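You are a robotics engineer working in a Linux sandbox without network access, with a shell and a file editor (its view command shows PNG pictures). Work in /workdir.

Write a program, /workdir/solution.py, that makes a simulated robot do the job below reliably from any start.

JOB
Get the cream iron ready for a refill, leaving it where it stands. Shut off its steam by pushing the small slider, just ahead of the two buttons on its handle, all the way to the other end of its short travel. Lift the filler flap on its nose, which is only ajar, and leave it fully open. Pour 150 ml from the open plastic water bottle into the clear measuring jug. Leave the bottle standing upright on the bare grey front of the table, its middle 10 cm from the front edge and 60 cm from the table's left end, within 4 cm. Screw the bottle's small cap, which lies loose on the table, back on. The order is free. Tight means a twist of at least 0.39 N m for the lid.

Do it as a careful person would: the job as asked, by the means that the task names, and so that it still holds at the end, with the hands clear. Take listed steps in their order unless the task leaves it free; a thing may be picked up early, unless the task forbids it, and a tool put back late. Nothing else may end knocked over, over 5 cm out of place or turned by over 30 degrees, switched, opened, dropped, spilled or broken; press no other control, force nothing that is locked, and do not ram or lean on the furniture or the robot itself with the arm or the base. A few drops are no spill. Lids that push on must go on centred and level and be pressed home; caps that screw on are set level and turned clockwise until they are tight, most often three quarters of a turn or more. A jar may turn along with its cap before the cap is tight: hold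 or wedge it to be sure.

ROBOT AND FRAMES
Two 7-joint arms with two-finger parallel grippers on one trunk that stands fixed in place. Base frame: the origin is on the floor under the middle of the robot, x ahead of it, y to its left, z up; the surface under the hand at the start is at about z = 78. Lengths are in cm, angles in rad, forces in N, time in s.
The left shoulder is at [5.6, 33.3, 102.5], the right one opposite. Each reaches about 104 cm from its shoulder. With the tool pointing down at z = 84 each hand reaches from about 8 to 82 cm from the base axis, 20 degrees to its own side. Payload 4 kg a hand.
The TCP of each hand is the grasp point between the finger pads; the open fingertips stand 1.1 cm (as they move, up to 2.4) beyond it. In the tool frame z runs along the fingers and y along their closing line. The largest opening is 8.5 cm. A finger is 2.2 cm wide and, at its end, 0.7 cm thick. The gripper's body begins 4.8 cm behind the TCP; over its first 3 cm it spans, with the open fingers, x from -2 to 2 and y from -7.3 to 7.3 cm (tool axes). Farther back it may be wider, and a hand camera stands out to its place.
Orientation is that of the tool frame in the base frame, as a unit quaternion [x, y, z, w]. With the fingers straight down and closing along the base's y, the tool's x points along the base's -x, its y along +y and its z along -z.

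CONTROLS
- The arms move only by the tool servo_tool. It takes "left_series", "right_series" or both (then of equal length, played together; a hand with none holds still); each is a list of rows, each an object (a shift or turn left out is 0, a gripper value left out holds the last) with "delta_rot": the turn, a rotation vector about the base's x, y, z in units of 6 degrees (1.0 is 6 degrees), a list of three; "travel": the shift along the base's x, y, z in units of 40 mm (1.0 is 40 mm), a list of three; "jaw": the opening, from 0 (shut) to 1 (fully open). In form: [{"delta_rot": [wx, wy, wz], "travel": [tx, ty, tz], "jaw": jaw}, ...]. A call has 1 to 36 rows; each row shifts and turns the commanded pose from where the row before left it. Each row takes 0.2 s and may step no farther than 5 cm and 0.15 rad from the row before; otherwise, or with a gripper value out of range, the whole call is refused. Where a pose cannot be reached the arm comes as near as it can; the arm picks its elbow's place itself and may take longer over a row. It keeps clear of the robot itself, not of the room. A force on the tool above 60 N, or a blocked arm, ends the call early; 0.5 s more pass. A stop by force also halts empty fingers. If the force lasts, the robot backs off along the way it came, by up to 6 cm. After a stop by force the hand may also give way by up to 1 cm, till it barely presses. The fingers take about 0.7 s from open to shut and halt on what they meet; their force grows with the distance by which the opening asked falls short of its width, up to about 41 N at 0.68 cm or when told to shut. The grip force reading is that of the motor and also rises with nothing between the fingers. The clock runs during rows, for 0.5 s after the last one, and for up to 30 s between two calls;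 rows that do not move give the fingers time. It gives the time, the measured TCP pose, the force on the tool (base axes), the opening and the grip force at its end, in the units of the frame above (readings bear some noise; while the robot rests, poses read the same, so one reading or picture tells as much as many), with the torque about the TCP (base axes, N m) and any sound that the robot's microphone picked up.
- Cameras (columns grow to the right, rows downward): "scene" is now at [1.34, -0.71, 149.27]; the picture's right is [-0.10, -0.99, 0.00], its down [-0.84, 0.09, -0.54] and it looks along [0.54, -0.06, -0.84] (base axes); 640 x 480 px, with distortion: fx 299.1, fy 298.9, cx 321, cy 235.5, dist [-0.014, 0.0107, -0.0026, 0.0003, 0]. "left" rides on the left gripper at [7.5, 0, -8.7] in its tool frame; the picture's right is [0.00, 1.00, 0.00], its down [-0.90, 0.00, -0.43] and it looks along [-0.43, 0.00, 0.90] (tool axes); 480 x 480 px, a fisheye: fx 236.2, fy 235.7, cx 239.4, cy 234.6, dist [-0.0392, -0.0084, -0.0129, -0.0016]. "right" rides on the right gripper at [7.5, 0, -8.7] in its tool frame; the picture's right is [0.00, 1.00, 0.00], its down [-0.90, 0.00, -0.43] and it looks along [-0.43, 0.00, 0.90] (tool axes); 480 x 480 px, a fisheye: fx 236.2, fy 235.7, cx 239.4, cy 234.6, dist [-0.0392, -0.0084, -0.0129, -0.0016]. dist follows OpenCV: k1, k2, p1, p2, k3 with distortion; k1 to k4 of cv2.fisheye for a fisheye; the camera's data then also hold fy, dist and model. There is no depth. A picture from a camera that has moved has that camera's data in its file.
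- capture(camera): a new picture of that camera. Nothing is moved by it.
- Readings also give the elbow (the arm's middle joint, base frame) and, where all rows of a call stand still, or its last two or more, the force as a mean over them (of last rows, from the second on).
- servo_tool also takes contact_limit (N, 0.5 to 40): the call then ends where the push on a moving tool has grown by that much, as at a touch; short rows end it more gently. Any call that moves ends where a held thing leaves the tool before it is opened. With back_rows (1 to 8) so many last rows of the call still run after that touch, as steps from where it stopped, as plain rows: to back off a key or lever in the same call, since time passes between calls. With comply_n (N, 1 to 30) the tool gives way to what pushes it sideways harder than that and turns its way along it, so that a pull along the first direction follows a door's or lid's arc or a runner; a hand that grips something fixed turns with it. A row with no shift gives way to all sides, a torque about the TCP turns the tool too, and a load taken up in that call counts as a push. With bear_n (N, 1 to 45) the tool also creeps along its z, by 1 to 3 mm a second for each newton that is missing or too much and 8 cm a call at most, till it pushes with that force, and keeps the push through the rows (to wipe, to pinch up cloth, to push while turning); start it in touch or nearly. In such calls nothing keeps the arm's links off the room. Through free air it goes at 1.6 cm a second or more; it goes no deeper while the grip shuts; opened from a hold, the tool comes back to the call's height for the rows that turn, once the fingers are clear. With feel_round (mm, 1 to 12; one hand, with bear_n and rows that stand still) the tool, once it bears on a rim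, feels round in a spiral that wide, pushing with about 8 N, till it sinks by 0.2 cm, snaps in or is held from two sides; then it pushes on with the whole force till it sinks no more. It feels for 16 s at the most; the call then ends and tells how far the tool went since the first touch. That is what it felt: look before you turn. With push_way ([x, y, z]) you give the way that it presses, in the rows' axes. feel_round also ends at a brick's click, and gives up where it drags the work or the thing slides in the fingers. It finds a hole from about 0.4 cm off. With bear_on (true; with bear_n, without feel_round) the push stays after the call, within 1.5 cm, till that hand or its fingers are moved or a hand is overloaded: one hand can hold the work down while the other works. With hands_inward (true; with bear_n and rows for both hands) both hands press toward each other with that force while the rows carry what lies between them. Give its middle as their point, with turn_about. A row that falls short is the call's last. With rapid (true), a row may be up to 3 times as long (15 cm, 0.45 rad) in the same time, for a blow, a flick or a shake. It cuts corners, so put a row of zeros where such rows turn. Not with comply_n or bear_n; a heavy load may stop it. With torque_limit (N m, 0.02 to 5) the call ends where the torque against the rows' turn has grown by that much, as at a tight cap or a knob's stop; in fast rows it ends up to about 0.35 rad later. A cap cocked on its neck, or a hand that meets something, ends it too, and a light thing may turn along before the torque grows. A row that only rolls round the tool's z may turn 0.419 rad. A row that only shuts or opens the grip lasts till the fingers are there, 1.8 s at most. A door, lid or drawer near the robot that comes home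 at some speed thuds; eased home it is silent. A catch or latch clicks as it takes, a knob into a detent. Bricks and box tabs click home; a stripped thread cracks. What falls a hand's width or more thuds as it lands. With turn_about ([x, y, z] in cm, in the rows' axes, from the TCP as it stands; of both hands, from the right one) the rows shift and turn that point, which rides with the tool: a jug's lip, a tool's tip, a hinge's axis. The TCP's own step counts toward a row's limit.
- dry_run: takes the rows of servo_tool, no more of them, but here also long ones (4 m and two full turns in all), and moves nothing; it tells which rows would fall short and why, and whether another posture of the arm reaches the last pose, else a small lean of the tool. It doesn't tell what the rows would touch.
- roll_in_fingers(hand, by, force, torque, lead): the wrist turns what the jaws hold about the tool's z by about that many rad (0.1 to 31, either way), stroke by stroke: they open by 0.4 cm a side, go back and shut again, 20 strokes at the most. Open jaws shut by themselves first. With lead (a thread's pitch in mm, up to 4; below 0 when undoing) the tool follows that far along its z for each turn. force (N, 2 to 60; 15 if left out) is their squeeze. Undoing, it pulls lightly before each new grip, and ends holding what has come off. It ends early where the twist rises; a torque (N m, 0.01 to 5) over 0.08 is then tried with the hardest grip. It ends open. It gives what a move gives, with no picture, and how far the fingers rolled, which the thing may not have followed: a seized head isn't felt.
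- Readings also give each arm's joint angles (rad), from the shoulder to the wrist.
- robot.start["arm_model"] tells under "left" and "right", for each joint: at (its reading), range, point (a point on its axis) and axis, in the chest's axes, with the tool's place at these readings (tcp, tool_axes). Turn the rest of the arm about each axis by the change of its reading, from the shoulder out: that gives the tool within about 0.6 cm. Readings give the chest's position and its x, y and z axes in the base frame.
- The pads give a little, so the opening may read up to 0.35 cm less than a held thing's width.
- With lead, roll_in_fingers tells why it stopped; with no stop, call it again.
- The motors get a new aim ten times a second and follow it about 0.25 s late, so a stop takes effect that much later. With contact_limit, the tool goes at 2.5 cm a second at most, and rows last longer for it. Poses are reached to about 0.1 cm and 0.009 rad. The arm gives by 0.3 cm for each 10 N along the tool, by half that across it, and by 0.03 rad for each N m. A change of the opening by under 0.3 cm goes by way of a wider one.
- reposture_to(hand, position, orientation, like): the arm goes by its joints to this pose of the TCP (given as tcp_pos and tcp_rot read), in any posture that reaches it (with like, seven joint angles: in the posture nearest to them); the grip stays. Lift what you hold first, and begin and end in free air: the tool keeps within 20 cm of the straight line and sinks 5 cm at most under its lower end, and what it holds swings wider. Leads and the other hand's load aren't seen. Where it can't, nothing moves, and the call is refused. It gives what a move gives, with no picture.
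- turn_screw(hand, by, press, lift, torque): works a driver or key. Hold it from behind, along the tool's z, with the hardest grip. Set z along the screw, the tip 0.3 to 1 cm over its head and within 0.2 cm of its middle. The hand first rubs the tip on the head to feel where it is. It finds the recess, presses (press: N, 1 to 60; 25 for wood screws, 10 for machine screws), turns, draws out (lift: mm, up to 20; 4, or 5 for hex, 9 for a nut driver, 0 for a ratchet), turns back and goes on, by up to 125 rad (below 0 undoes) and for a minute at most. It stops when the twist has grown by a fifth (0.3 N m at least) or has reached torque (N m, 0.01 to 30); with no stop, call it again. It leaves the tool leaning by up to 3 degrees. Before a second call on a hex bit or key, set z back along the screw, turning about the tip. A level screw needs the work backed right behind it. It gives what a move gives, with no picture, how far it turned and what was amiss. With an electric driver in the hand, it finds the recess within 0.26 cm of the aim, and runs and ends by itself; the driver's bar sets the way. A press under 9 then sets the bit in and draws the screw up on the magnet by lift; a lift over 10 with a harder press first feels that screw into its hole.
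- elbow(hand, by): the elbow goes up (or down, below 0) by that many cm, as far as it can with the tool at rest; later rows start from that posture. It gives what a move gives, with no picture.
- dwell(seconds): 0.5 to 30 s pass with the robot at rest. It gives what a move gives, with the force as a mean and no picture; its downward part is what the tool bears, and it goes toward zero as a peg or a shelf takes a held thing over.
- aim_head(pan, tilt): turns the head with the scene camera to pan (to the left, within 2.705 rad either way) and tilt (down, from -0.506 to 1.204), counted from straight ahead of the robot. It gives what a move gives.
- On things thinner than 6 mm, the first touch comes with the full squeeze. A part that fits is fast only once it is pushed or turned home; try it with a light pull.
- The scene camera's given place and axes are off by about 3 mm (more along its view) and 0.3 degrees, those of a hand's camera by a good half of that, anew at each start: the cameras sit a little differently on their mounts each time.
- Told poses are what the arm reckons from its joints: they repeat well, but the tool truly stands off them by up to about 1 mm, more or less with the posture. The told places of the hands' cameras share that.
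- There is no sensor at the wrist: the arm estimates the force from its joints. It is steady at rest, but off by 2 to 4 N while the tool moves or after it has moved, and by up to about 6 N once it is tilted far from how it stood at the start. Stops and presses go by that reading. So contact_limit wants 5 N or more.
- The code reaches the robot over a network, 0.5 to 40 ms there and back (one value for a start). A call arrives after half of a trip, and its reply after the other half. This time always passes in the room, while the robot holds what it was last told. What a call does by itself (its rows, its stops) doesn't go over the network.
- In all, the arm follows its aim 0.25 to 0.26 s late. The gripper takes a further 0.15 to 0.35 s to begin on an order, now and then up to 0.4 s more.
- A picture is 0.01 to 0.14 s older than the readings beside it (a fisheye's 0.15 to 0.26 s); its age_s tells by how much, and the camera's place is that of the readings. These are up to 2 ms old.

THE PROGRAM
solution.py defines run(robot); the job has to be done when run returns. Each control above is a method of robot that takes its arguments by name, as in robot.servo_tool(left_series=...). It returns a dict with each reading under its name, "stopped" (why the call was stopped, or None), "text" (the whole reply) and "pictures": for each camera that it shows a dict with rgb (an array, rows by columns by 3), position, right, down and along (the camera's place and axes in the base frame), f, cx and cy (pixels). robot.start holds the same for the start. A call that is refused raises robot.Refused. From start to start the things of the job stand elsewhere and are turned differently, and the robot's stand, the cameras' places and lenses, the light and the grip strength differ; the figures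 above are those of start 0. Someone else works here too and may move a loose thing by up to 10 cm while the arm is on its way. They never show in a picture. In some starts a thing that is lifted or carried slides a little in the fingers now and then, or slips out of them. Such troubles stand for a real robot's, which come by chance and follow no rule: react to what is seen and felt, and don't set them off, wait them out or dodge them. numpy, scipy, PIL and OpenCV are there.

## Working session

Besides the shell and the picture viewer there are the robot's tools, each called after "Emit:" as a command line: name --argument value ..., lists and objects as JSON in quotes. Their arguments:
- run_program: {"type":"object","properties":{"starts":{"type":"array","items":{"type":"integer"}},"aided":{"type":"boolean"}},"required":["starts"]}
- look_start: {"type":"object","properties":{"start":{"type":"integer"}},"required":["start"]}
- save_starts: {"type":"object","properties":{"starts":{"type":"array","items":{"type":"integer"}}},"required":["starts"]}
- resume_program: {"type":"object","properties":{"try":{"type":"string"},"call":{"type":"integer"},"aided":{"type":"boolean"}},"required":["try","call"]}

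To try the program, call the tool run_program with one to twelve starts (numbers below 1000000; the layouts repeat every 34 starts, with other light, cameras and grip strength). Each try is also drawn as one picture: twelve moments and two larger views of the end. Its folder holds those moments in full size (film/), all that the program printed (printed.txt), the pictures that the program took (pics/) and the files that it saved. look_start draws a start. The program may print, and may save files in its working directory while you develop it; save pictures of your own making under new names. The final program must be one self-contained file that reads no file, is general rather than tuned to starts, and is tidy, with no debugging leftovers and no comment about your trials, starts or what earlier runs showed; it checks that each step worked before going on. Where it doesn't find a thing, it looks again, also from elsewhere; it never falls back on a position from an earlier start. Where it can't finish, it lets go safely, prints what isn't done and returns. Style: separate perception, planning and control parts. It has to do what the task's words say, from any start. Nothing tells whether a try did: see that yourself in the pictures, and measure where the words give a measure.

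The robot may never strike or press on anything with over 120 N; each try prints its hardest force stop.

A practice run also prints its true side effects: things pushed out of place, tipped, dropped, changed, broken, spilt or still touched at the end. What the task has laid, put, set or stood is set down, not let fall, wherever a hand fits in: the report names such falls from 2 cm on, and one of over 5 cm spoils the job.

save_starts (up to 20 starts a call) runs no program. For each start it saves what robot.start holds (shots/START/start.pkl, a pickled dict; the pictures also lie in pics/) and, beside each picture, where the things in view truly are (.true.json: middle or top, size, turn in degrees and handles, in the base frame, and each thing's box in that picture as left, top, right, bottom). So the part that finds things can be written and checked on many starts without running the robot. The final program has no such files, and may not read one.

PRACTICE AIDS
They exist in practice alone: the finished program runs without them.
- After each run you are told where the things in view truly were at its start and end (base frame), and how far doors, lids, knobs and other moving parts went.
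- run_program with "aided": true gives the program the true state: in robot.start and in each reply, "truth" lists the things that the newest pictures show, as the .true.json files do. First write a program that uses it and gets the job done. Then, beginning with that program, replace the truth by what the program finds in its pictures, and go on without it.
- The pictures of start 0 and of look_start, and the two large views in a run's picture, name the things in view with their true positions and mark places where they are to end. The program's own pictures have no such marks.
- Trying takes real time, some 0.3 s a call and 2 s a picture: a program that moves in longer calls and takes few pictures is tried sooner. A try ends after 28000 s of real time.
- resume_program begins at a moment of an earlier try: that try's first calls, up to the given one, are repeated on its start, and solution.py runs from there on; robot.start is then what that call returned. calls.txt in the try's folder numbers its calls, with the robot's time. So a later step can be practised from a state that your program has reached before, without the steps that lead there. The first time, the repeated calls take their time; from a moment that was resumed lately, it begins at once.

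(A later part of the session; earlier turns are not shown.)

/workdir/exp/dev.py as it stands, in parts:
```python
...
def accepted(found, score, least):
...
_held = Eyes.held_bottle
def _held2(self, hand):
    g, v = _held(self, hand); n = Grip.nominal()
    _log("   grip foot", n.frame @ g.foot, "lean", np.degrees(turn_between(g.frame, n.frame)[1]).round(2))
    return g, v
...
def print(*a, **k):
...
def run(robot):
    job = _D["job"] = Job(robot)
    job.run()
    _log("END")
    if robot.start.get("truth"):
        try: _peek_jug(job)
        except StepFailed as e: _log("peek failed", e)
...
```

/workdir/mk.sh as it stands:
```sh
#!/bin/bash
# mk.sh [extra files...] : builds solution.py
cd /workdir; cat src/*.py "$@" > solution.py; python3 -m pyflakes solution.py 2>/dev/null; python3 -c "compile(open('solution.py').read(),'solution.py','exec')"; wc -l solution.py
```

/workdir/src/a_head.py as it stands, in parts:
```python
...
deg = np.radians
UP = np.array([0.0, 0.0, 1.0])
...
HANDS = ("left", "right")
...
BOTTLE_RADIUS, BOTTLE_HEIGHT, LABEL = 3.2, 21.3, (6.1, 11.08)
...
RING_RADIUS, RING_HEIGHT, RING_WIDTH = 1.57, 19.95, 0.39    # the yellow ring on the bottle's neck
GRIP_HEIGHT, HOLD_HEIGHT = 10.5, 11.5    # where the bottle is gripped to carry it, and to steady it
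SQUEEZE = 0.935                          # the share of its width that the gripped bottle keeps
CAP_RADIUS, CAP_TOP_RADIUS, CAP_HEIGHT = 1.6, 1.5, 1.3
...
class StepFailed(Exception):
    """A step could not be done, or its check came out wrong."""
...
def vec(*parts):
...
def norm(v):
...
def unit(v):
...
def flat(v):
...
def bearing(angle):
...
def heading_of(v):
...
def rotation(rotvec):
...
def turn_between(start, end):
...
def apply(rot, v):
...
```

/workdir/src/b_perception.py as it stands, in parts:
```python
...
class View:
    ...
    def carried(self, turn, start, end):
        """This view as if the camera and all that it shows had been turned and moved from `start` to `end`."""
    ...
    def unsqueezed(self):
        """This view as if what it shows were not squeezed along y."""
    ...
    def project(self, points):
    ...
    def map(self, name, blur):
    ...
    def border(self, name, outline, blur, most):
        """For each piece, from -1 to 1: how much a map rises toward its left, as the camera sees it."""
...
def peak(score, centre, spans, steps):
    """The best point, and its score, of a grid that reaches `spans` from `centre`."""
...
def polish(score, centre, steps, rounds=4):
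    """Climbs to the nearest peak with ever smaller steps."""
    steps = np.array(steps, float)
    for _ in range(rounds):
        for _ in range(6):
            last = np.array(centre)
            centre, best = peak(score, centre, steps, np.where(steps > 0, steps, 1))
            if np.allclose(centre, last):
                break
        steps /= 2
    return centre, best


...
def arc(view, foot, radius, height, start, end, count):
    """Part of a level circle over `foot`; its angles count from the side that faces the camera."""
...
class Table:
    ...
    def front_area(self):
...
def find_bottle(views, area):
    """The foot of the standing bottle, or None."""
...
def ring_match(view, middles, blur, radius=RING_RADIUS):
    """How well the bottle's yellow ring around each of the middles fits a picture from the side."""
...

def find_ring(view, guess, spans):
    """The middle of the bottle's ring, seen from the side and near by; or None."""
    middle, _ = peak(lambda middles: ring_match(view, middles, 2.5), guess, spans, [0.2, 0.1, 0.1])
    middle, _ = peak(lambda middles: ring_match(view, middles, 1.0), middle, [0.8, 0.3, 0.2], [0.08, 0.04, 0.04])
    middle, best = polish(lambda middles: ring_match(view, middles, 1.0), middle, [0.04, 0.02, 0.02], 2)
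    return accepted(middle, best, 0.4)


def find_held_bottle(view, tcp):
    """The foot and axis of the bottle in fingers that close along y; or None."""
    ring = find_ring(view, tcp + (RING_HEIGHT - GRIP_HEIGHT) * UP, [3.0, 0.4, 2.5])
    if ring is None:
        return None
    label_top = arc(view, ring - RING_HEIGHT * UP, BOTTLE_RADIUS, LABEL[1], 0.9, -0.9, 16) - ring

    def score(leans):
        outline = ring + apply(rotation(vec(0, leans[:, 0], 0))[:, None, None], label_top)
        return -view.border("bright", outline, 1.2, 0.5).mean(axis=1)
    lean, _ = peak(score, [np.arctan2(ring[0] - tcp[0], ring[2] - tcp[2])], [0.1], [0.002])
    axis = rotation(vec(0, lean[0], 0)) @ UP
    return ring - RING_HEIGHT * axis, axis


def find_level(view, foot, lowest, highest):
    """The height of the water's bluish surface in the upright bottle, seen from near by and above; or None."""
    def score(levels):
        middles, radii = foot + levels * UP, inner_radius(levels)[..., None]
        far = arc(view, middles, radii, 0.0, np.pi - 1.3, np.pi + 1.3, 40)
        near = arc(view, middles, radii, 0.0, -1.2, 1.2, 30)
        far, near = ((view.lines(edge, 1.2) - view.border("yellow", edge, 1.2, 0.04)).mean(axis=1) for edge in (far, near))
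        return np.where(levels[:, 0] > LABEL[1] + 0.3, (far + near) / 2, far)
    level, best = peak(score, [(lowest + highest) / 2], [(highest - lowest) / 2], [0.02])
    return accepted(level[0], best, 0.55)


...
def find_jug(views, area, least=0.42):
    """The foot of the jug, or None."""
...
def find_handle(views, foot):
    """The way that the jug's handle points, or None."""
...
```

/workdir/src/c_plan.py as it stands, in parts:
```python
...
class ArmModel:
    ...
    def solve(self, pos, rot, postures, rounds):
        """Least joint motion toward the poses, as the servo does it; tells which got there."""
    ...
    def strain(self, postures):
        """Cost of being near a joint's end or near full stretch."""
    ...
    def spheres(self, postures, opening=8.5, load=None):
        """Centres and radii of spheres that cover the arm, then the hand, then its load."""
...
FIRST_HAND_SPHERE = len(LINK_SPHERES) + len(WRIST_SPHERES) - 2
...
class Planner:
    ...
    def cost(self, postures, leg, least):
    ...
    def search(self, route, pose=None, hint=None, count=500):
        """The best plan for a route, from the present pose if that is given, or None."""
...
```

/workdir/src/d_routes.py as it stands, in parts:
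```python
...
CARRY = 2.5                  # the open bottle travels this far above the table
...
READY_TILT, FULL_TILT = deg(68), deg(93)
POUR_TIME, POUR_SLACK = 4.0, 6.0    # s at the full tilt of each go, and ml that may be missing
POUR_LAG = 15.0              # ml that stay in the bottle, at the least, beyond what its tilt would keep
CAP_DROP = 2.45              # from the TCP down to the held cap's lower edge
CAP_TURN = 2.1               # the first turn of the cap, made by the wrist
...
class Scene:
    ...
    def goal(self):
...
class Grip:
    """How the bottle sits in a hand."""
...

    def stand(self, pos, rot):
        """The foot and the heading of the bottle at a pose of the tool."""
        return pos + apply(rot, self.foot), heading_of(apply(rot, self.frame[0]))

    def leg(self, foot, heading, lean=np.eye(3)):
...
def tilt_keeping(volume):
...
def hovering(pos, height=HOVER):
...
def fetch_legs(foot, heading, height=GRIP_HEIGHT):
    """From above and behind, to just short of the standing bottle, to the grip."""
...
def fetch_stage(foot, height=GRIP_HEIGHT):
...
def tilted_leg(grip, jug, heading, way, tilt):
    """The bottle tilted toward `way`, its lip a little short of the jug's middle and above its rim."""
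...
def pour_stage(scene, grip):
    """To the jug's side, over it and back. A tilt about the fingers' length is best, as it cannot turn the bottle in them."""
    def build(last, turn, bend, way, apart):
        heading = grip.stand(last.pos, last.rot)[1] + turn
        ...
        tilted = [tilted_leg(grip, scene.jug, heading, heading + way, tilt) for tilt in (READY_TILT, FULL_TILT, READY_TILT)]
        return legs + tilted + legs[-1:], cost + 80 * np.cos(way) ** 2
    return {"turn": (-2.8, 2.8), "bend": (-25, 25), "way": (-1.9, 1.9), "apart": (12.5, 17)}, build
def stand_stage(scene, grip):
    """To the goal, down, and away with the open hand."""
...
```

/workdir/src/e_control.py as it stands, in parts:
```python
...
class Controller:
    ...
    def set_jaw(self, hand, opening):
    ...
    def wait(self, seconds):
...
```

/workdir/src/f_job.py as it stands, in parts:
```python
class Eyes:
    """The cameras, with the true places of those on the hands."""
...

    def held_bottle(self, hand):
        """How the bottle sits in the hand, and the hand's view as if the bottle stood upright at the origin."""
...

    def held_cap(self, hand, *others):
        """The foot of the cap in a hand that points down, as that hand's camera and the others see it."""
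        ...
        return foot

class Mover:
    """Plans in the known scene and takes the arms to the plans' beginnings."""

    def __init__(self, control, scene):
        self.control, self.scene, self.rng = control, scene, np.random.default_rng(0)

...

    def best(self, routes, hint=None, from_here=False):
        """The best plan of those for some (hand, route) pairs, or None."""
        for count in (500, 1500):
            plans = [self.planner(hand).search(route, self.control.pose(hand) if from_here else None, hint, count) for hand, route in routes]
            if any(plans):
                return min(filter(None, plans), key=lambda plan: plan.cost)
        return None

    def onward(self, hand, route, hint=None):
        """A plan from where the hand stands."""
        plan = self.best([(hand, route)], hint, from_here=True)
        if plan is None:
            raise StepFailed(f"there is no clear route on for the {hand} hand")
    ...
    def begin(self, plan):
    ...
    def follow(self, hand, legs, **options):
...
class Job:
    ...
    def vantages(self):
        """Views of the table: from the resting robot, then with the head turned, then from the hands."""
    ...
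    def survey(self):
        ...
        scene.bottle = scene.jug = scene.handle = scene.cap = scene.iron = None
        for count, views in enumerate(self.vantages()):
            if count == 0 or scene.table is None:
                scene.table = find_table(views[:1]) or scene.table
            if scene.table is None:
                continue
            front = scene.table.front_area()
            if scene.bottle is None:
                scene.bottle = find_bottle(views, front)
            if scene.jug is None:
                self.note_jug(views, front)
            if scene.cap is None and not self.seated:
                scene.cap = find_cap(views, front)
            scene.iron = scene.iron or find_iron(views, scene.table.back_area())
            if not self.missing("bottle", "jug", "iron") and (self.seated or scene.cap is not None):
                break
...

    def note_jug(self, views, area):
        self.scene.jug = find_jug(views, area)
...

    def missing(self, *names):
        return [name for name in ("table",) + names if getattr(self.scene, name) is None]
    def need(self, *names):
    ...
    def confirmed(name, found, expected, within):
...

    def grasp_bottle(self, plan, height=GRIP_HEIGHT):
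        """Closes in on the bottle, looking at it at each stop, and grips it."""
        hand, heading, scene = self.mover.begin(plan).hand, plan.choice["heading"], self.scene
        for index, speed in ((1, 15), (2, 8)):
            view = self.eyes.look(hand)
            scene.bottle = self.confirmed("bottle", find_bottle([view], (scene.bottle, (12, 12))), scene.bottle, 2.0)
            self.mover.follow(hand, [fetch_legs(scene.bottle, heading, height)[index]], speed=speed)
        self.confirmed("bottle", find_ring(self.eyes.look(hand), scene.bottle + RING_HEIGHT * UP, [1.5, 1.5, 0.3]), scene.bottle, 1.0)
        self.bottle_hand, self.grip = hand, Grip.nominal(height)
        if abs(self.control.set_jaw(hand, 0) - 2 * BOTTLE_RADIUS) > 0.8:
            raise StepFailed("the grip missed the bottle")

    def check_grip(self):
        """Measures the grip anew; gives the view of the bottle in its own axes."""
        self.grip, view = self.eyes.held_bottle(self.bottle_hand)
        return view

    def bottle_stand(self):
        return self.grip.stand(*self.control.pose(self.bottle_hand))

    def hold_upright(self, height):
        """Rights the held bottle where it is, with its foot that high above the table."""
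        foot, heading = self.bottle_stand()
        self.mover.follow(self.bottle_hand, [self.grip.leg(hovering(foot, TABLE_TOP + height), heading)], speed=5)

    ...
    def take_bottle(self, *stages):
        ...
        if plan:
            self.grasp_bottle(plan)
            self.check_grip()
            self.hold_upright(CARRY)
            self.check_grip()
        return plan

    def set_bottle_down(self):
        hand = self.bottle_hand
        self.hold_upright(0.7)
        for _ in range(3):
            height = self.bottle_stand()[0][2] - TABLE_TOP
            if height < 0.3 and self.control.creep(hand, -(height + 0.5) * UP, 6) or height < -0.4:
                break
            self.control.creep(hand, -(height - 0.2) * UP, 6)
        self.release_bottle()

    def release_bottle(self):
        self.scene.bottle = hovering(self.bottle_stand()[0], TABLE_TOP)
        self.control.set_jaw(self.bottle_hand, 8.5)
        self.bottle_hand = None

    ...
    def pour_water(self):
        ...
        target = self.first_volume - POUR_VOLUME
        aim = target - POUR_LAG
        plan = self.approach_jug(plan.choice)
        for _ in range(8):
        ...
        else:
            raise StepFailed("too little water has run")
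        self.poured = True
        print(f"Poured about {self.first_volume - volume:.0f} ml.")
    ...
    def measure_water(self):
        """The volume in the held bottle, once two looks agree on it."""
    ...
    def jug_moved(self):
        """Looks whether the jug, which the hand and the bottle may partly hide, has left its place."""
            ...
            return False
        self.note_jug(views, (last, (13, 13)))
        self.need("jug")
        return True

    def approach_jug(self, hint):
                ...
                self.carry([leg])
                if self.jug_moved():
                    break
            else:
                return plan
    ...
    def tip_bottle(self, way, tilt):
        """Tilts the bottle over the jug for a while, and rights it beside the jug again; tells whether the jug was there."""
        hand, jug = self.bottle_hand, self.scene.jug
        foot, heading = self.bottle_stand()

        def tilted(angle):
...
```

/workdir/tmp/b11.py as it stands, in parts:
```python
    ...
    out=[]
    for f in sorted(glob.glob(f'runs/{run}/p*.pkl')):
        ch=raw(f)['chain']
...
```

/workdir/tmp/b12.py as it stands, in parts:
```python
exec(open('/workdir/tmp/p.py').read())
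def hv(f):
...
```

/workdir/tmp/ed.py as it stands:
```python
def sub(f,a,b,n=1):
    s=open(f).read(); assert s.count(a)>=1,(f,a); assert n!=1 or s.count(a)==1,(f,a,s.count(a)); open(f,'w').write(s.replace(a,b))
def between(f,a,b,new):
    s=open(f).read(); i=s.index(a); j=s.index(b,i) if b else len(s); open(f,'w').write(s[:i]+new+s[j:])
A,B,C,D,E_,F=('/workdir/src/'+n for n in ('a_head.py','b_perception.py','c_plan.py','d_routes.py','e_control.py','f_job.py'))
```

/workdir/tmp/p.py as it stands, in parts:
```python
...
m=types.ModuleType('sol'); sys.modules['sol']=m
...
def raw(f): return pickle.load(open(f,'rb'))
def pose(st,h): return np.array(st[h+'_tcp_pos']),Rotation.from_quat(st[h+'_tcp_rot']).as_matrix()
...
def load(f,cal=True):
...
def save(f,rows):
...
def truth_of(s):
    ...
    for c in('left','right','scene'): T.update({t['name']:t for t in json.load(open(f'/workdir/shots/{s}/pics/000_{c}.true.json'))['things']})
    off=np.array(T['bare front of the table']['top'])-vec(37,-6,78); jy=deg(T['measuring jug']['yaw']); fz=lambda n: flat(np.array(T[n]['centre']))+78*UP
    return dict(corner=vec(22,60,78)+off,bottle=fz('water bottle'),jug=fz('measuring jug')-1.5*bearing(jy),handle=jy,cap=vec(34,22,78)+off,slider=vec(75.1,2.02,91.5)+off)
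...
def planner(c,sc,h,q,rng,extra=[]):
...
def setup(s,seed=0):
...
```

View /workdir/tmp/o.png

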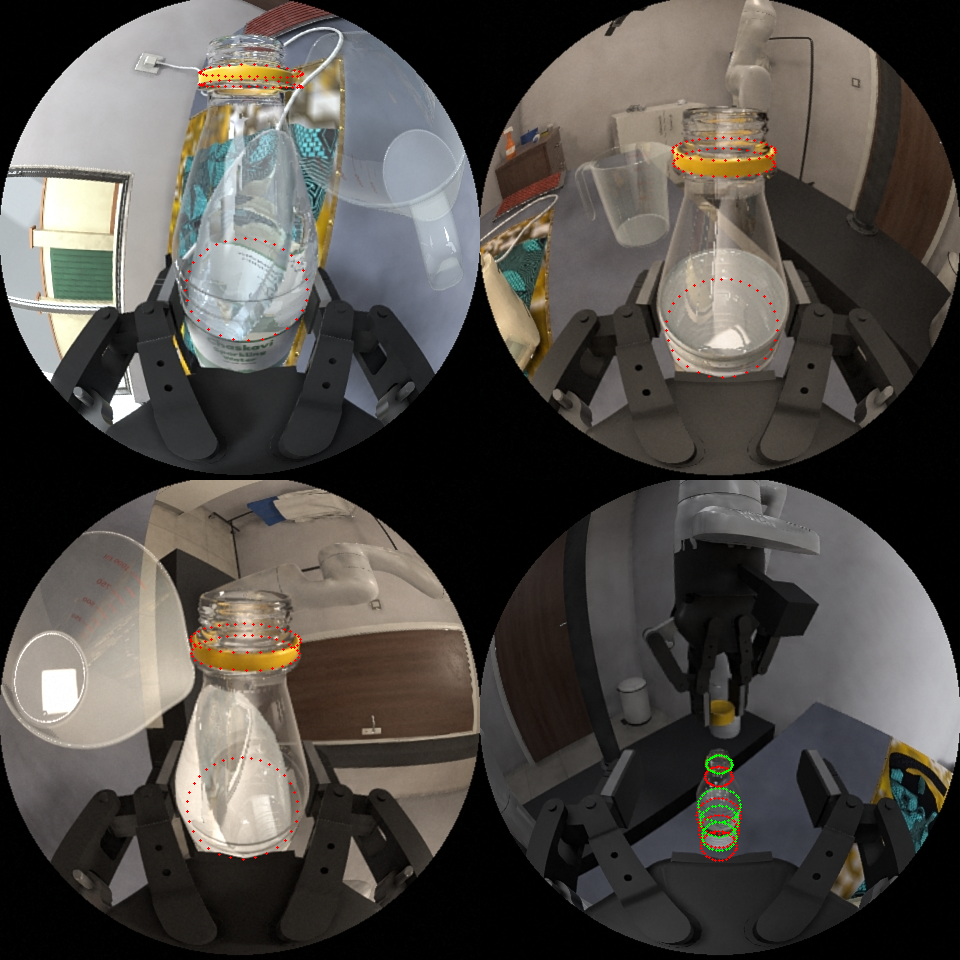

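```bash
cd /workdir; cat > tmp/b9.py <<'E'
exec(open('/workdir/tmp/p.py').read())
rows=[]
for run in sys.argv[1:]:
    fs=sorted(glob.glob(f'runs/{run}/p*.pkl')); v=load(fs[-1]); T={x['name']:x for x in v.st['truth']}
    if raw(fs[-1])['chain'][0]!='_peek_jug' or 'measuring jug' not in T: print(run,'no peek'); continue
    J=T['measuring jug']; foot=flat(np.array(J['centre']))+78*UP-1.5*bearing(deg(J['yaw']))
    d=unit(flat(foot-v.pos)); a=np.cross(d,UP); P=open(f'runs/{run}/printed.txt').readline().strip()
    print(run,v.pos,round(norm(flat(foot-v.pos)),1),P)
    k=50; z=np.arange(5.6,0,-1/k); an=heading_of(-d)+np.arange(-1.0,1.0,1/k/3)
    r=5.1+(z-0.5)*0.9/14
    im=np.clip(cv2.remap(v.rgb,v.project(foot+r[:,None,None]*bearing(an)[None]+z[:,None,None]*UP),None,cv2.INTER_CUBIC),0,255).astype(np.uint8)
    im=np.clip((im-im.mean())*1.8+128,0,255).astype(np.uint8)
    for g in range(1,6): im[int((5.6-g)*k),::10]=(0,0,255)
    cv2.putText(im,run[4:]+' '+P[13:],(2,14),0,0.5,(0,0,0),1); rows.append(im)
save('tmp/o.png',[rows[i:i+4] for i in range(0,len(rows),4)])
E
OMP_NUM_THREADS=1 python3 tmp/b9.py 012_start{6,8,9,10,13,14,15,16,17,20,21}
```

```text
012_start6 [ 25.82 -36.02  82.92] 22.1 Poured about 168 ml.
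012_start8 [ 23.04 -39.13  83.12] 22.8 Poured about 155 ml.
012_start9 [ 41.42 -51.36  83.34] 22.6 Poured about 152 ml.
012_start10 [ 24.2  -13.85  83.14] 21.9 Poured about 156 ml.
012_start13 [ 19.3  -24.57  83.28] 21.5 Poured about 155 ml.
012_start14 [ 34.8  -48.81  83.21] 22.0 Poured about 154 ml.
012_start15 [ 31.61 -51.61  83.3 ] 22.6 Poured about 160 ml.
012_start16 [ 17.24 -43.71  83.22] 22.6 Poured about 159 ml.
012_start17 [ 27.9  -39.87  83.18] 23.1 Poured about 147 ml.
012_start20 [ 28.21 -35.02  83.4 ] 22.2 Poured about 202 ml.
012_start21 [ 53.44 -42.97  83.11] 22.4 Poured about 155 ml.
```

View /workdir/tmp/o.png

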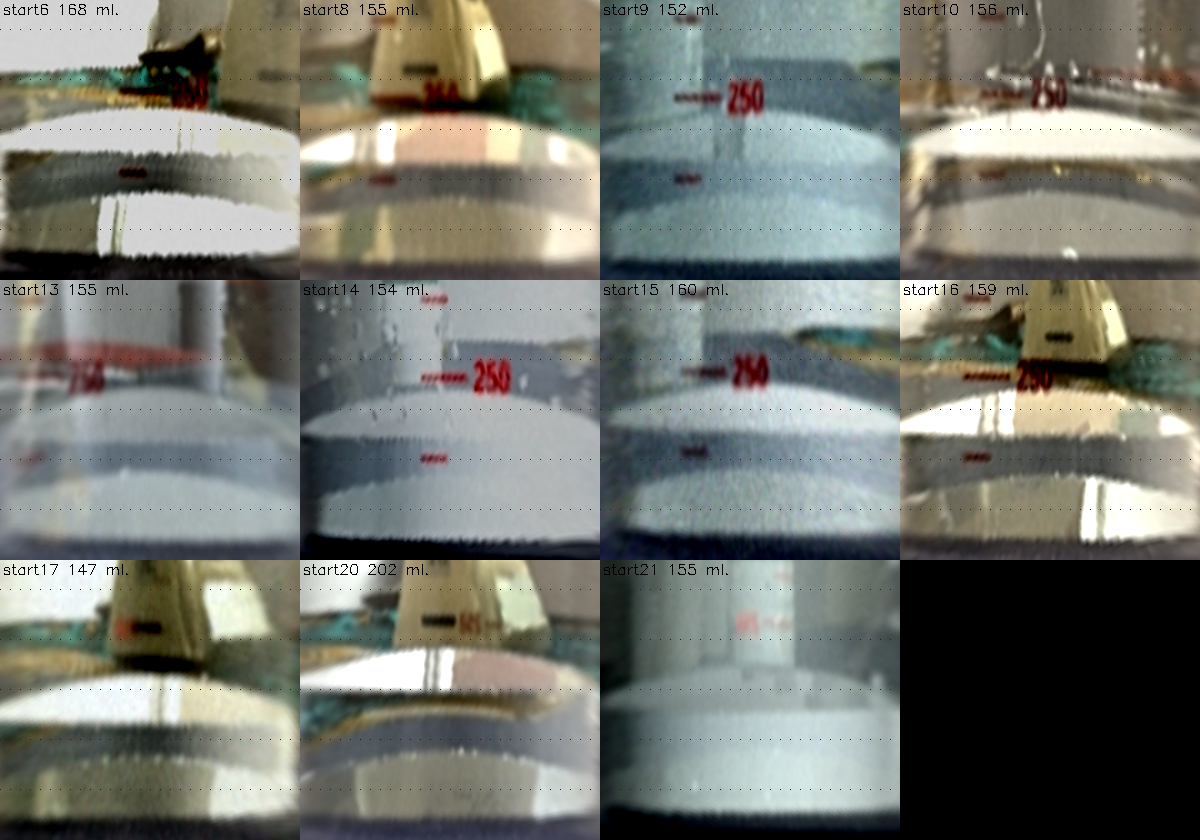

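```bash
cd /workdir; cp -r src src_v012; python3 - <<'E'
exec(open('tmp/ed.py').read())
between(B,"def find_ring(view, guess, spans):","def find_level",'''def find_ring(view, guess, spans):
    """The middle of the bottle's ring, seen from the side and near by; or None. Of two good fits, that nearer the guess wins."""
    def score(blur):
        return lambda middles: ring_match(view, middles, blur) - 0.15 * np.minimum(norm(flat(middles - guess)), 1.0) ** 2
    middle, _ = peak(score(2.5), guess, spans, [0.2, 0.1, 0.1])
    middle, _ = peak(score(1.0), middle, [0.8, 0.3, 0.2], [0.08, 0.04, 0.04])
    middle, best = polish(score(1.0), middle, [0.04, 0.02, 0.02], 2)
    return accepted(middle, best, 0.3)


def find_held_bottle(view, foot, lean):
    """The foot of the bottle in fingers that close along y, and its lean about y, from the last known ones; or None."""
    def axis(angle):
        return vec(np.sin(angle), 0, np.cos(angle))
    ring = find_ring(view, foot + RING_HEIGHT * axis(lean), [3.0, 0.4, 3.0])
    if ring is None:
        return None
    label_top = arc(view, ring - RING_HEIGHT * UP, BOTTLE_RADIUS, LABEL[1], 0.9, -0.9, 16) - ring

    def score(leans):
        outline = ring + apply(rotation(vec(0, leans[:, 0], 0))[:, None, None], label_top)
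        return -view.border("bright", outline, 1.2, 0.5).mean(axis=1)
    pivot = foot + GRIP_HEIGHT * axis(lean)
    lean = np.arctan2(ring[0] - pivot[0], ring[2] - pivot[2])
    if ring[2] > RING_HEIGHT - MOST_SLIDE:    # lower down, the palm hides the label
        lean = peak(score, [lean], [0.06], [0.002])[0][0]
    return ring - RING_HEIGHT * axis(lean), lean


''')
sub(A,"SQUEEZE = 0.935 ","MOST_SLIDE = 1.2                         # a bottle that slides farther in the fingers is gripped anew\nSQUEEZE = 0.935 ")
between(F,"    def held_bottle(self, hand):","    def held_cap",'''    def held_bottle(self, hand, last):
        """How the bottle now sits in the hand, and the hand's view as if the bottle stood upright at the origin."""
        view, frame, grip = self.look(hand), Grip.nominal().frame, GRIP_HEIGHT * UP
        tcp, tool = self.control.pose(hand)
        view = view.carried(frame @ tool.T, tcp, grip)
        found = find_held_bottle(view.unsqueezed(), grip + frame @ last.foot, turn_between(last.frame, frame)[1])
        if found is None:
            raise StepFailed("the bottle is not seen between the fingers")
        foot, lean = found
        righting = rotation(vec(0, -lean, 0))
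        return Grip((foot - grip) @ frame, righting @ frame), view.carried(righting, foot, np.zeros(3)).unsqueezed()

''')
sub(F,"self.eyes.held_bottle(self.bottle_hand)","self.eyes.held_bottle(self.bottle_hand, self.grip)")
sub('exp/dev.py','''def _held2(self, hand):
    g, v = _held(self, hand);''','''def _held2(self, hand, last):
    g, v = _held(self, hand, last);''')
between(F,"    def grasp_bottle(self, plan","    def check_grip",'''    def grasp_bottle(self, plan, height=GRIP_HEIGHT):
        """Closes in on the bottle, looking at it at each stop, and grips it."""
        hand, heading, scene = self.mover.begin(plan).hand, plan.choice["heading"], self.scene
        planned = scene.bottle

        def look(within):
            return self.confirmed("bottle", find_bottle([self.eyes.look(hand)], (planned, (12, 12))), planned, within)
        look(3.5)
        for _ in range(3):
            self.mover.follow(hand, fetch_legs(scene.bottle, heading, height)[1:2])
            last, scene.bottle = scene.bottle, look(3.0)
            if norm(scene.bottle - last) < 0.7:
                break
        self.close_on_bottle(hand, heading, height)

    def close_on_bottle(self, hand, heading, height=GRIP_HEIGHT):
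        foot = self.scene.bottle
        self.mover.follow(hand, fetch_legs(foot, heading, height)[2:], speed=8)
        self.confirmed("bottle", find_ring(self.eyes.look(hand), foot + RING_HEIGHT * UP, [1.5, 1.5, 0.3]), foot, 1.2)
        self.bottle_hand, self.grip = hand, Grip.nominal(height)
        if abs(self.control.set_jaw(hand, 0) - 2 * BOTTLE_RADIUS) > 0.8:
            raise StepFailed("the grip missed the bottle")

''')
sub(F,'''            self.grasp_bottle(plan)
            self.check_grip()
            self.hold_upright(CARRY)
            self.check_grip()
        return plan
''','''            self.grasp_bottle(plan)
            self.lift_bottle()
        return plan

    def lift_bottle(self):
        self.check_grip()
        self.hold_upright(CARRY)
        self.check_grip()

    def mend_grip(self):
        """Stands a bottle that has slid far in the fingers on the table, and grips it anew."""
        for _ in range(3):
            if not self.grip.has_slid():
                return
            hand, heading = self.bottle_hand, self.bottle_stand()[1]
            self.set_bottle_down()
            self.close_on_bottle(hand, heading)
            self.lift_bottle()
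        raise StepFailed("the bottle keeps sliding in the fingers")
''')
sub(D,'''    def stand(self, pos, rot):''','''    def has_slid(self):
        nominal = Grip.nominal()
        return abs(self.foot @ self.axis() + GRIP_HEIGHT) > MOST_SLIDE or norm(self.axis() - nominal.axis()) > deg(8)

    def stand(self, pos, rot):''')
between(F,"        aim = target - POUR_LAG\n","        else:\n            raise StepFailed(\"too little",'''        aim, rerun = target - POUR_LAG, POUR_RERUN
        plan = self.approach_jug(plan.choice)
        for _ in range(8):
            if volume - target < POUR_SLACK:
                break
            if self.tip_bottle(plan.choice["way"], tilt_keeping(aim)):
                volume = self.measure_water()
                aim, rerun = aim - (volume - target) + rerun, rerun / 2
            else:
                plan = self.approach_jug(plan.choice)
''')
sub(D,"CAP_DROP = 2.45 ","POUR_RERUN = 11.0            # ml that run in a second go at the same tilt\nCAP_DROP = 2.45 ")
sub(F,'''        for _ in range(6):
            self.hold_upright(CARRY)
            self.control.wait(1.0)
            level = find_level(self.check_grip(), np.zeros(3), 5.0, 17.0)
''','''        for _ in range(6):
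            self.mend_grip()
            self.hold_upright(CARRY)
            self.control.wait(1.0)
            view = self.check_grip()
            level = None if self.grip.has_slid() else find_level(view, np.zeros(3), 5.0, 17.0)
''')
sub(F,'''        hand, jug = self.bottle_hand, self.scene.jug
        foot, heading = self.bottle_stand()
''','''        self.mend_grip()
        hand, jug = self.bottle_hand, self.scene.jug
        foot, heading = self.bottle_stand()
''')
sub(F,"            if self.jug_moved():\n                return False\n            self.mover.follow(hand, [tilted(READY_TILT), ","            if self.jug_moved() or self.grip.has_slid():\n                return False\n            self.mover.follow(hand, [tilted(READY_TILT), ")
sub(F,"tells whether the jug was there.","tells whether it could pour.")
sub(D,"cost + 80 * np.cos(way) ** 2","cost + 600 * np.cos(way) ** 2")
# survey: more looks for the handle
sub(F,'''        for count, views in enumerate(self.vantages()):
            if count == 0 or scene.table is None:
''','''        seen = []
        for views in self.vantages():
            if not seen or scene.table is None:
''')
sub(F,'''            if scene.table is None:
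                continue
            front = scene.table.front_area()
''','''            seen += views
            if scene.table is None:
                continue
            front = scene.table.front_area()
''')
sub(F,'''            if scene.jug is None:
                self.note_jug(views, front)
''','''            if scene.jug is None:
                scene.jug = find_jug(views, front)
            if scene.jug is not None and scene.handle is None:
                scene.handle = find_handle(seen, scene.jug)
''')
sub(F,'if not self.missing("bottle", "jug", "iron") and','if not self.missing("bottle", "jug", "handle", "iron") and')
between(F,"    def note_jug(self","    def missing","")
sub(F,'''        self.note_jug(views, (last, (13, 13)))
        self.need("jug")
        return True
''','''        self.scene.jug = find_jug(views, (last, (13, 13)))
        self.need("jug")
        self.scene.handle = find_handle(views, self.scene.jug)
        return True
''')
E
cat > tmp/b7.py <<'E'
exec(open('/workdir/tmp/p.py').read())
sc=[]; m.accepted=lambda a,s,l:(sc.append(s),a if s>=l else None)[1]
n=Grip.nominal()
for run in sys.argv[1:]:
    print(run); g=n; out=[]
    for f in sorted(glob.glob(f'runs/{run}/p*.pkl')):
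        ch=raw(f)['chain']
        if ch[0] in('grasp_bottle','close_on_bottle'): g=n
        if ch[0]!='held_bottle': continue
        v=load(f); h=f.split('_')[-1][:-4]; c=types.SimpleNamespace(pose=lambda h:pose(v.st,h)); e=Eyes(c); e.look=lambda h:v
        try: g,w=e.held_bottle(h,g)
        except StepFailed: out.append('NONE'); continue
        ft=n.frame@g.foot+10.5*UP
        out.append(f"{'T' if ch[3]=='tip_bottle' else ''}{np.degrees(turn_between(g.frame,n.frame)[1]):.1f}/{ft[2]:.1f}({sc[-1]:.2f})")
    print('  ',*out)
E
OMP_NUM_THREADS=1 python3 tmp/b7.py 012_start{6,8,9,10,13,14,15,16,17,20,21}
```

```text
012_start6
   -0.2/0.1(0.57) -3.6/-2.3(0.55) -3.9/-2.3(0.58) -4.0/-2.2(0.58) -3.9/-2.3(0.58) -3.9/-2.3(0.56) T-6.9/-2.3(0.52) -6.7/-2.3(0.54) -6.7/-2.3(0.54) -6.7/-2.3(0.54) -6.7/-2.3(0.54) -6.6/-2.3(0.55)
012_start8
   -1.2/0.1(0.74) -1.3/0.1(0.74) -1.0/0.1(0.74) -1.0/0.1(0.74) -1.0/0.1(0.71) -1.0/0.1(0.71) T-1.6/0.1(0.60) -1.2/0.1(0.71) -1.0/0.1(0.71) -0.8/0.1(0.72) T-1.5/0.1(0.61) -1.2/0.1(0.71) -1.0/0.1(0.71) -1.0/0.1(0.71) T-1.4/0.1(0.62) -0.9/0.1(0.71) -1.0/0.1(0.72) -1.0/0.1(0.72) -1.0/0.1(0.71) -2.3/-0.2(0.71) -3.8/-0.5(0.72)
012_start9
   -0.2/0.2(0.72) -0.2/0.2(0.71) -0.2/0.2(0.71) -0.4/0.2(0.71) -0.1/0.2(0.71) -0.1/0.2(0.71) T-0.3/0.2(0.68) 0.2/0.2(0.71) 0.2/0.2(0.71) T-0.2/0.2(0.68) -0.2/0.2(0.71) -0.2/0.2(0.70) -0.2/0.2(0.71) -0.1/0.2(0.71) -0.2/0.2(0.71)
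012_start10
   -1.5/0.1(0.64) -1.6/0.1(0.64) -1.7/0.1(0.64) -1.7/0.1(0.64) -1.1/0.1(0.66) -1.4/0.1(0.67) T-2.0/0.1(0.70) -1.4/0.1(0.66) -1.6/0.1(0.66) T-2.1/0.1(0.70) -1.5/0.1(0.67) -1.6/0.1(0.68) -1.6/0.1(0.68) -1.4/0.1(0.66) -1.6/0.1(0.66)
012_start13
   -0.3/0.1(0.66) 0.2/0.1(0.67) 0.4/0.1(0.67) 0.6/0.1(0.67) 0.3/0.1(0.70) 0.1/0.1(0.71) T-0.5/0.1(0.70) 0.0/0.1(0.71) 0.0/0.1(0.71) T-0.3/0.1(0.70) -0.1/0.1(0.71) -0.1/0.1(0.71) -0.1/0.1(0.71) -0.1/0.1(0.72) 0.2/0.1(0.72)
012_start14
   -0.6/0.1(0.72) -0.3/0.1(0.72) -0.3/0.1(0.72) -0.3/0.1(0.72) -0.5/0.1(0.73) -0.3/0.1(0.74) T-1.3/0.1(0.73) -2.3/-0.1(0.72) -2.8/-0.1(0.74) T-2.8/-0.1(0.75) -2.6/-0.1(0.74) -2.6/-0.1(0.74) -2.6/-0.1(0.74) -2.8/-0.1(0.74) -2.8/-0.1(0.74)
012_start15
   -0.1/0.1(0.70) 0.2/0.1(0.71) -0.1/0.1(0.71) -0.1/0.1(0.71) -0.2/0.1(0.72) -0.4/0.1(0.71) T-0.4/0.1(0.67) -0.5/0.1(0.71) -0.4/0.1(0.71) T-0.4/0.1(0.68) -0.3/0.1(0.70) -0.5/0.1(0.70) -0.5/0.1(0.70) -0.2/0.1(0.71) 0.0/0.1(0.71)
012_start16
   -0.8/0.1(0.70) -0.5/0.1(0.70) -0.7/0.1(0.70) -0.7/0.1(0.69) -0.2/0.1(0.69) -0.6/0.1(0.68) T-0.8/0.1(0.64) -0.2/0.1(0.68) -0.4/0.1(0.68) T-0.7/0.1(0.64) -0.4/0.1(0.68) -0.6/0.1(0.68) -0.6/0.1(0.68) -0.1/0.1(0.70) -0.4/0.1(0.69)
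012_start17
   -1.0/0.1(0.68) -4.7/-2.1(0.64) -5.0/-2.1(0.68) -4.8/-2.1(0.68) -5.4/-2.0(0.65) -5.0/-2.1(0.68) -4.8/-2.1(0.68) T-5.0/-2.0(0.70) -4.8/-2.1(0.67) -4.8/-2.1(0.68) T-4.8/-2.1(0.69) -4.8/-2.1(0.67) -4.8/-2.1(0.68) -4.9/-2.0(0.68) -5.1/-2.0(0.67) -5.0/-2.0(0.68)
012_start20
   -0.5/0.0(0.72) -0.4/0.0(0.72) -0.3/0.0(0.73) -0.5/0.0(0.73) -0.5/0.0(0.72) -0.7/0.0(0.73) T1.0/0.1(0.57) -0.5/0.0(0.72) -0.7/0.0(0.73) -0.7/0.0(0.73) -0.4/0.0(0.73) -1.0/0.0(0.73) -0.4/0.1(0.77)
012_start21
   -0.7/-0.0(0.70) -0.3/-0.0(0.72) -0.1/-0.0(0.73) -0.1/-0.0(0.72) -0.3/-0.0(0.75) -0.1/-0.0(0.77) T-1.0/-0.0(0.74) -0.3/-0.0(0.76) -0.1/-0.0(0.76) T-1.0/-0.0(0.74) -0.4/0.0(0.76) -0.2/-0.0(0.76) -0.2/-0.0(0.76) -0.2/-0.0(0.76) -0.4/-0.0(0.77)
```

```bash
cd /workdir; cat > tmp/t10.py <<'E'
exec(open('/workdir/tmp/p.py').read())
for s in map(int,sys.argv[1:]):
    c,sc,q,rng=setup(s); out=[s,sc.bottle[:2].round(),sc.jug[:2].round(),round(np.degrees(sc.handle))]; t=time.time(); g=Grip.nominal()
    for h in HANDS:
        P=planner(c,sc,h,q,rng); p=P.search([fetch_stage(sc.bottle),pour_stage(sc,g),stand_stage(sc,g)])
        out+=[h[0],None if p is None else (round(p.cost),*[round(float(p.choice[k]),2) for k in('heading','turn','way')])]
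    print(*out,round(time.time()-t),flush=True)
E
export OMP_NUM_THREADS=1; python3 tmp/t10.py $(seq 0 16) > tmp/x1.txt & python3 tmp/t10.py $(seq 17 33) > tmp/x2.txt; wait; cat tmp/x1.txt tmp/x2.txt
```

```text
0 [49. 27.] [ 36. -22.] -120 l (67, -1.0, -1.17, 1.59) r None 7
1 [27. -2.] [ 35. -29.] -145 l (69, -1.96, -0.05, 1.46) r (102, 2.47, -0.45, 1.33) 5
2 [32. 14.] [ 40. -12.] 176 l (45, -2.15, -0.2, 1.52) r None 4
3 [45. -3.] [ 42. -23.] 92 l (54, -1.35, -0.46, 1.56) r None 6
4 [50.  2.] [ 39. -19.] 147 l (48, -1.61, 0.73, -1.5) r None 7
5 [42. 14.] [ 37. -37.] -102 l (55, -1.63, 0.73, -1.53) r (56, 1.9, -0.26, 1.55) 6
6 [41. 12.] [ 39. -19.] -28 l (53, -1.44, 0.73, -1.56) r None 6
7 [29. 32.] [ 33. -24.] 126 l None r (72, 1.82, 0.19, 1.5) 4
8 [45. 15.] [ 40. -24.] -58 l (62, -1.83, -0.15, 1.53) r None 7
9 [46.  7.] [ 40. -29.] -5 l (49, -1.91, -0.16, 1.5) r None 7
10 [47. 26.] [ 43. -24.] -126 l (50, -1.19, -0.25, 1.54) r None 7
11 [47. 28.] [ 30. -40.] -21 l (70, 0.87, -2.29, -1.51) r None 8
12 [37. 31.] [ 36. -33.] -46 l (130, -0.84, -1.29, 1.43) r (89, 1.36, 0.73, 1.65) 7
13 [47.  3.] [ 35. -40.] -165 l (49, -1.42, 0.69, -1.52) r None 7
14 [43.  4.] [ 35. -27.] 9 l (59, -1.52, 0.78, -1.52) r None 5
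15 [44.  1.] [ 35. -29.] -16 l (54, -1.43, 0.59, -1.47) r None 6
16 [50. 18.] [ 34. -29.] -60 l (50, -1.49, 0.78, -1.52) r None 7
17 [41. 22.] [ 42. -22.] 150 l (140, -1.65, -0.52, 1.23) r None 7
18 [ 44. -22.] [ 42. -54.] 50 l (61, -1.68, -0.15, 1.53) r (108, 1.04, -0.44, -1.36) 5
19 [52. 12.] [ 50. -13.] 96 l (50, -1.91, 0.24, 1.55) r None 6
20 [48.  5.] [ 43. -19.] 119 l (440, -1.23, 0.02, -0.7) r None 5
21 [47. 27.] [ 45. -22.] -160 l (48, -1.02, -1.04, 1.51) r None 7
22 [52. 36.] [ 49. -34.] -177 l (272, -0.9, -0.54, 0.92) r None 8
23 [47.  2.] [ 35. -29.] 99 l (53, -1.75, 0.73, -1.53) r (64, 1.78, -0.17, 1.45) 5
24 [40. 29.] [ 36. -32.] 3 l (88, -1.01, -1.26, 1.5) r None 8
25 [45. 14.] [ 36. -29.] -139 l (62, -1.92, -0.24, 1.54) r None 7
26 [47.  8.] [ 41. -48.] -41 l (45, -1.98, 0.69, -1.55) r None 8
27 [48. 25.] [ 38. -31.] 175 l (146, -1.06, -0.82, 1.22) r None 6
28 [42. 30.] [ 33. -19.] -39 l (94, -0.86, -1.54, 1.45) r None 7
29 [53. 25.] [ 44. -10.] -98 l (50, -0.89, -1.28, 1.54) r None 7
30 [26. 30.] [ 30. -28.] 23 l (102, -1.27, -1.05, 1.56) r (182, 1.83, 1.14, 1.72) 6
31 [45. 13.] [ 47. -30.] 173 l (85, -1.56, 0.36, -1.39) r None 8
32 [35. 32.] [ 42. -39.] -115 l None r None 7
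33 [39. 30.] [ 36. -19.] 122 l (130, -0.97, -0.02, -1.26) r None 6
```

```bash
cd /workdir; cat > tmp/t10.py <<'E'
exec(open('/workdir/tmp/p.py').read())
for s in map(int,sys.argv[1:]):
    c,sc,q,rng=setup(s); out=[s,sc.bottle[:2].round(),sc.jug[:2].round(),round(np.degrees(sc.handle))]; t=time.time(); g=Grip.nominal()
    for b,cnt in ((sc.bottle,1500),(sc.goal(),500)):
      sc.bottle=b; out+=['|']
      for h in HANDS:
        P=planner(c,sc,h,q,rng); p=P.search([fetch_stage(sc.bottle),pour_stage(sc,g),stand_stage(sc,g)],count=cnt)
        out+=[h[0],None if p is None else (round(p.cost),*[round(float(p.choice[k]),2) for k in('heading','turn','way')])]
    print(*out,round(time.time()-t),flush=True)
E
export OMP_NUM_THREADS=1; python3 tmp/t10.py 17 20 22 27 12 > tmp/x1.txt & python3 tmp/t10.py 32 33 31 30 28 > tmp/x2.txt; wait; cat tmp/x1.txt tmp/x2.txt
```

```text
17 [41. 22.] [ 42. -22.] 150 | l (150, -1.28, -0.94, 1.26) r None | l (130, -2.31, 0.09, 1.22) r None 25
20 [48.  5.] [ 43. -19.] 119 | l (234, -1.18, -0.26, 1.13) r None | l (256, -1.53, 0.63, -1.03) r None 20
22 [52. 36.] [ 49. -34.] -177 | l (56, -0.93, 0.06, -1.5) r None | l (45, -1.67, 0.66, -1.55) r (123, 2.28, -0.52, 1.53) 29
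27 [48. 25.] [ 38. -31.] 175 | l (84, 0.67, -1.84, -1.55) r None | l (50, -1.96, 1.34, -1.51) r (132, 2.33, -0.46, 1.38) 25
12 [37. 31.] [ 36. -33.] -46 | l (141, -0.85, -1.27, 1.3) r (66, 1.41, 0.7, 1.6) | l (55, -2.19, 1.0, -1.44) r (80, 2.37, -0.36, 1.45) 21
32 [35. 32.] [ 42. -39.] -115 | l (104, -0.98, -0.85, 1.58) r None | l (53, -1.86, 0.14, 1.5) r None 30
33 [39. 30.] [ 36. -19.] 122 | l (97, -0.98, 0.09, -1.45) r None | l (74, -2.25, 1.36, -1.51) r None 23
31 [45. 13.] [ 47. -30.] 173 | l (55, -1.58, 1.08, -1.58) r None | l (59, -2.32, 1.68, -1.48) r None 28
30 [26. 30.] [ 30. -28.] 23 | l (117, -1.43, -0.79, 1.49) r (173, 1.67, 1.29, 1.63) | l (93, -1.71, -0.62, 1.41) r (88, 2.07, -0.92, 1.5) 20
28 [42. 30.] [ 33. -19.] -39 | l (68, -0.94, -0.53, -1.51) r None | l (69, -2.22, 0.86, -1.54) r (147, 2.44, -0.2, 1.43) 25
```

```bash
cd /workdir; cat > tmp/t11.py <<'E'
exec(open('/workdir/tmp/p.py').read())
s=int(sys.argv[1]); c,sc,q,rng=setup(s); g=Grip.nominal()
for h in HANDS:
  P=planner(c,sc,h,q,rng)
  for way in (1.57,-1.57):
    for hd in (np.arange(-2.6,0.7,0.3) if h=='left' else np.arange(-0.3,2.7,0.3)):
        legs=[g.leg(hovering(sc.jug-15*bearing(hd+way),80.5),hd)]+[tilted_leg(g,sc.jug,hd,hd+way,t) for t in (READY_TILT,FULL_TILT)]
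        o=[]
        for l in legs:
            seeds=rng.uniform([-2,-0.5,-2,0.6,-3,-2,-3],[2,1.6,2,2.4,3,2,3],(300,7))
            Q,ok=P.arm.solve(l.pos,np.tile(l.rot,(300,1,1)),seeds,25); Q=Q[ok]; Q=Q[np.isfinite(P.arm.strain(Q))]
            if not len(Q): o.append('unreach'); continue
            co=P.cost(Q,l,-20); qq=Q[np.argmin(co)]; ce,r=P.arm.spheres(qq[None],l.opening,l.load); t=[]
            for n,d in P.obstacles:
                e=0 if n in l.gone else FIRST_HAND_SPHERE if n in l.near else None
                gp=(d(ce[:,:e])-r[:e])[0]
                if len(gp) and gp.min()<1.5: t.append(f'{n}:{gp.argmin()}:{gp.min():.1f}')
            o.append(f"{co.min():.0f} "+','.join(t))
        print(h[0],way,round(hd,1),' | '.join(o))
E
OMP_NUM_THREADS=1 python3 tmp/t11.py 20
```

```text
l 1.57 -2.6 85 jug:16:-0.7,iron:7:-3.3,cord:7:-0.2 | 121 jug:16:-1.4,iron:7:-2.1,cord:7:-5.0 | 103 jug:16:0.7,iron:7:-2.2,cord:7:-5.2
l 1.57 -2.3 33 jug:16:-0.7 | 63 jug:16:-1.5,iron:7:-1.1,cord:7:0.0 | 44 jug:17:0.4,iron:7:-1.2,cord:7:-0.1
l 1.57 -2.0 16 jug:17:-0.6 | 30 jug:17:-1.6 | 18 jug:17:0.6
l 1.57 -1.7 6 jug:17:1.1 | 18 jug:17:0.1 | 12 
l 1.57 -1.4 2  | 11  | 10 
l 1.57 -1.1 2  | 10  | 9 
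l 1.57 -0.8 2  | 9  | 8 
l 1.57 -0.5 3  | 9  | 8 
l 1.57 -0.2 52 robot:7:-6.5 | 15 robot:7:0.6 | 14 robot:7:0.6
l 1.57 0.1 50 robot:7:-5.3 | 49 robot:7:-5.6 | 47 robot:7:-5.6
l 1.57 0.4 unreach | 37 jug:24:1.4,robot:7:-1.4 | 31 robot:7:-1.5
l -1.57 -2.6 unreach | unreach | unreach
l -1.57 -2.3 unreach | 100 iron:7:-2.1,cord:7:-4.8 | 97 iron:7:-2.2,cord:7:-4.9
l -1.57 -2.0 111 iron:7:-4.0,cord:8:-5.9 | 97 iron:7:-2.1,cord:9:-4.1 | 93 iron:7:-2.2,cord:7:-3.9
l -1.57 -1.7 149 iron:12:-3.8,cord:9:-7.1 | 63 iron:8:-0.3,cord:9:-3.3 | 59 iron:8:0.0,cord:9:-3.0
l -1.57 -1.4 103 iron:9:-3.6,cord:12:-3.9 | 21 cord:12:1.0 | 19 cord:12:1.0
l -1.57 -1.1 81 iron:17:-2.4,cord:17:-3.8 | 27 iron:21:-0.5,cord:21:-1.4 | 26 cord:21:-1.0
l -1.57 -0.8 58 iron:16:0.1,cord:16:-1.1 | 38 iron:21:-1.7,cord:21:-3.2 | 31 cord:21:-1.3
l -1.57 -0.5 14  | 24 jug:20:0.6,iron:21:0.9,cord:21:0.7 | 19 cord:21:0.8
l -1.57 -0.2 13 jug:20:-0.3 | 27 jug:20:-1.3 | 16 jug:20:0.9
l -1.57 0.1 28 jug:20:-0.8 | 40 jug:20:-1.6 | 23 jug:20:0.3
l -1.57 0.4 38 jug:19:-0.9 | 61 jug:19:-1.7,robot:7:-2.3 | 44 jug:19:0.6,robot:7:-2.3
r 1.57 -0.3 unreach | unreach | unreach
r 1.57 0.0 unreach | unreach | unreach
r 1.57 0.3 unreach | unreach | unreach
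r 1.57 0.6 8  | unreach | unreach
r 1.57 0.9 5  | 16 jug:17:1.4 | 11 
r 1.57 1.2 3  | 12 jug:17:1.4 | 8 
r 1.57 1.5 2  | 10  | 8 
r 1.57 1.8 3  | 12  | 11 
r 1.57 2.1 40 iron:18:-0.0,cord:18:-0.4 | 31 iron:21:-1.6,cord:21:-2.2 | 27 cord:21:-1.3
r 1.57 2.4 81 iron:20:-1.6,cord:20:-2.8 | 35 iron:21:-1.3,cord:21:-2.8 | 28 cord:21:-1.3
r -1.57 -0.3 9 jug:20:0.3 | 24 jug:20:-0.8 | 14 jug:20:1.5
r -1.57 0.0 23 jug:20:-0.8 | 45 jug:20:-1.6 | 33 jug:20:0.6
r -1.57 0.3 unreach | unreach | unreach
r -1.57 0.6 unreach | unreach | unreach
r -1.57 0.9 unreach | unreach | unreach
r -1.57 1.2 unreach | unreach | unreach
r -1.57 1.5 5  | 9  | 8 
r -1.57 1.8 2  | 9  | 8 
r -1.57 2.1 2  | 10  | 8 
r -1.57 2.4 2  | 13  | 13 
```

```bash
cd /workdir; python3 - <<'E'
exec(open('tmp/ed.py').read())
between(F,"    def best(self, routes","    def onward",'''    def best(self, routes, hint=None, from_here=False):
        """The best plan of those for some (hand, route) pairs, or None. The search is widened while the plans are poor."""
        plans = []
        for count in (500, 1500, 1500):
            for hand, route in routes:
                plan = self.planner(hand).search(route, self.control.pose(hand) if from_here else None, hint, count)
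                plans += [plan] if plan else []
            if any(plan.cost < self.FAIR_COST for plan in plans):
                break
        return min(plans, key=lambda plan: plan.cost, default=None)

''')
sub(F,'''    """Plans in the known scene and takes the arms to the plans' beginnings."""
''','''    """Plans in the known scene and takes the arms to the plans' beginnings."""

    FAIR_COST = 90.0
''')
sub(F,'''        aim, rerun = target - POUR_LAG, POUR_RERUN
        plan = self.approach_jug(plan.choice)
''','''        plan = self.approach_jug(plan.choice)
        aim, rerun = target - POUR_LAG + POUR_DOUBT * abs(np.cos(plan.choice["way"])), POUR_RERUN
''')
sub(D,"CAP_DROP = 2.45 ","POUR_DOUBT = 40.0            # ml by which a first go may err, if the bottle can turn in the fingers as it tilts\nCAP_DROP = 2.45 ")
E
./mk.sh exp/dev.py; sed -n '/def pour_water/,/def jug_moved/p' src/f_job.py
```

```text
1982 solution.py
    def pour_water(self):
        if self.poured:
            return
        plan = self.take_bottle(pour_stage, stand_stage)
        if plan is None:
            self.move_bottle()
            plan = self.take_bottle(pour_stage, stand_stage)
        if plan is None:
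            raise StepFailed("no arm can bring the bottle over the jug")
        volume = self.measure_water()
        self.first_volume = self.first_volume or volume
        target = self.first_volume - POUR_VOLUME
        plan = self.approach_jug(plan.choice)
        aim, rerun = target - POUR_LAG + POUR_DOUBT * abs(np.cos(plan.choice["way"])), POUR_RERUN
        for _ in range(8):
            if volume - target < POUR_SLACK:
                break
            if self.tip_bottle(plan.choice["way"], tilt_keeping(aim)):
                volume = self.measure_water()
                aim, rerun = aim - (volume - target) + rerun, rerun / 2
            else:
                plan = self.approach_jug(plan.choice)
        else:
            raise StepFailed("too little water has run")
        self.poured = True
        print(f"Poured about {self.first_volume - volume:.0f} ml.")
        self.stand_bottle(plan.choice)

    def measure_water(self):
        """The volume in the held bottle, once two looks agree on it."""
        last = None
        for _ in range(6):
            self.mend_grip()
            self.hold_upright(CARRY)
            self.control.wait(1.0)
            view = self.check_grip()
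            level = None if self.grip.has_slid() else find_level(view, np.zeros(3), 5.0, 17.0)
            if level is not None and last is not None and abs(level - last) < 0.11:
                return volume_below((level + last) / 2)
            last = level
        raise StepFailed("the water's level cannot be made out")

    def jug_moved(self):
```

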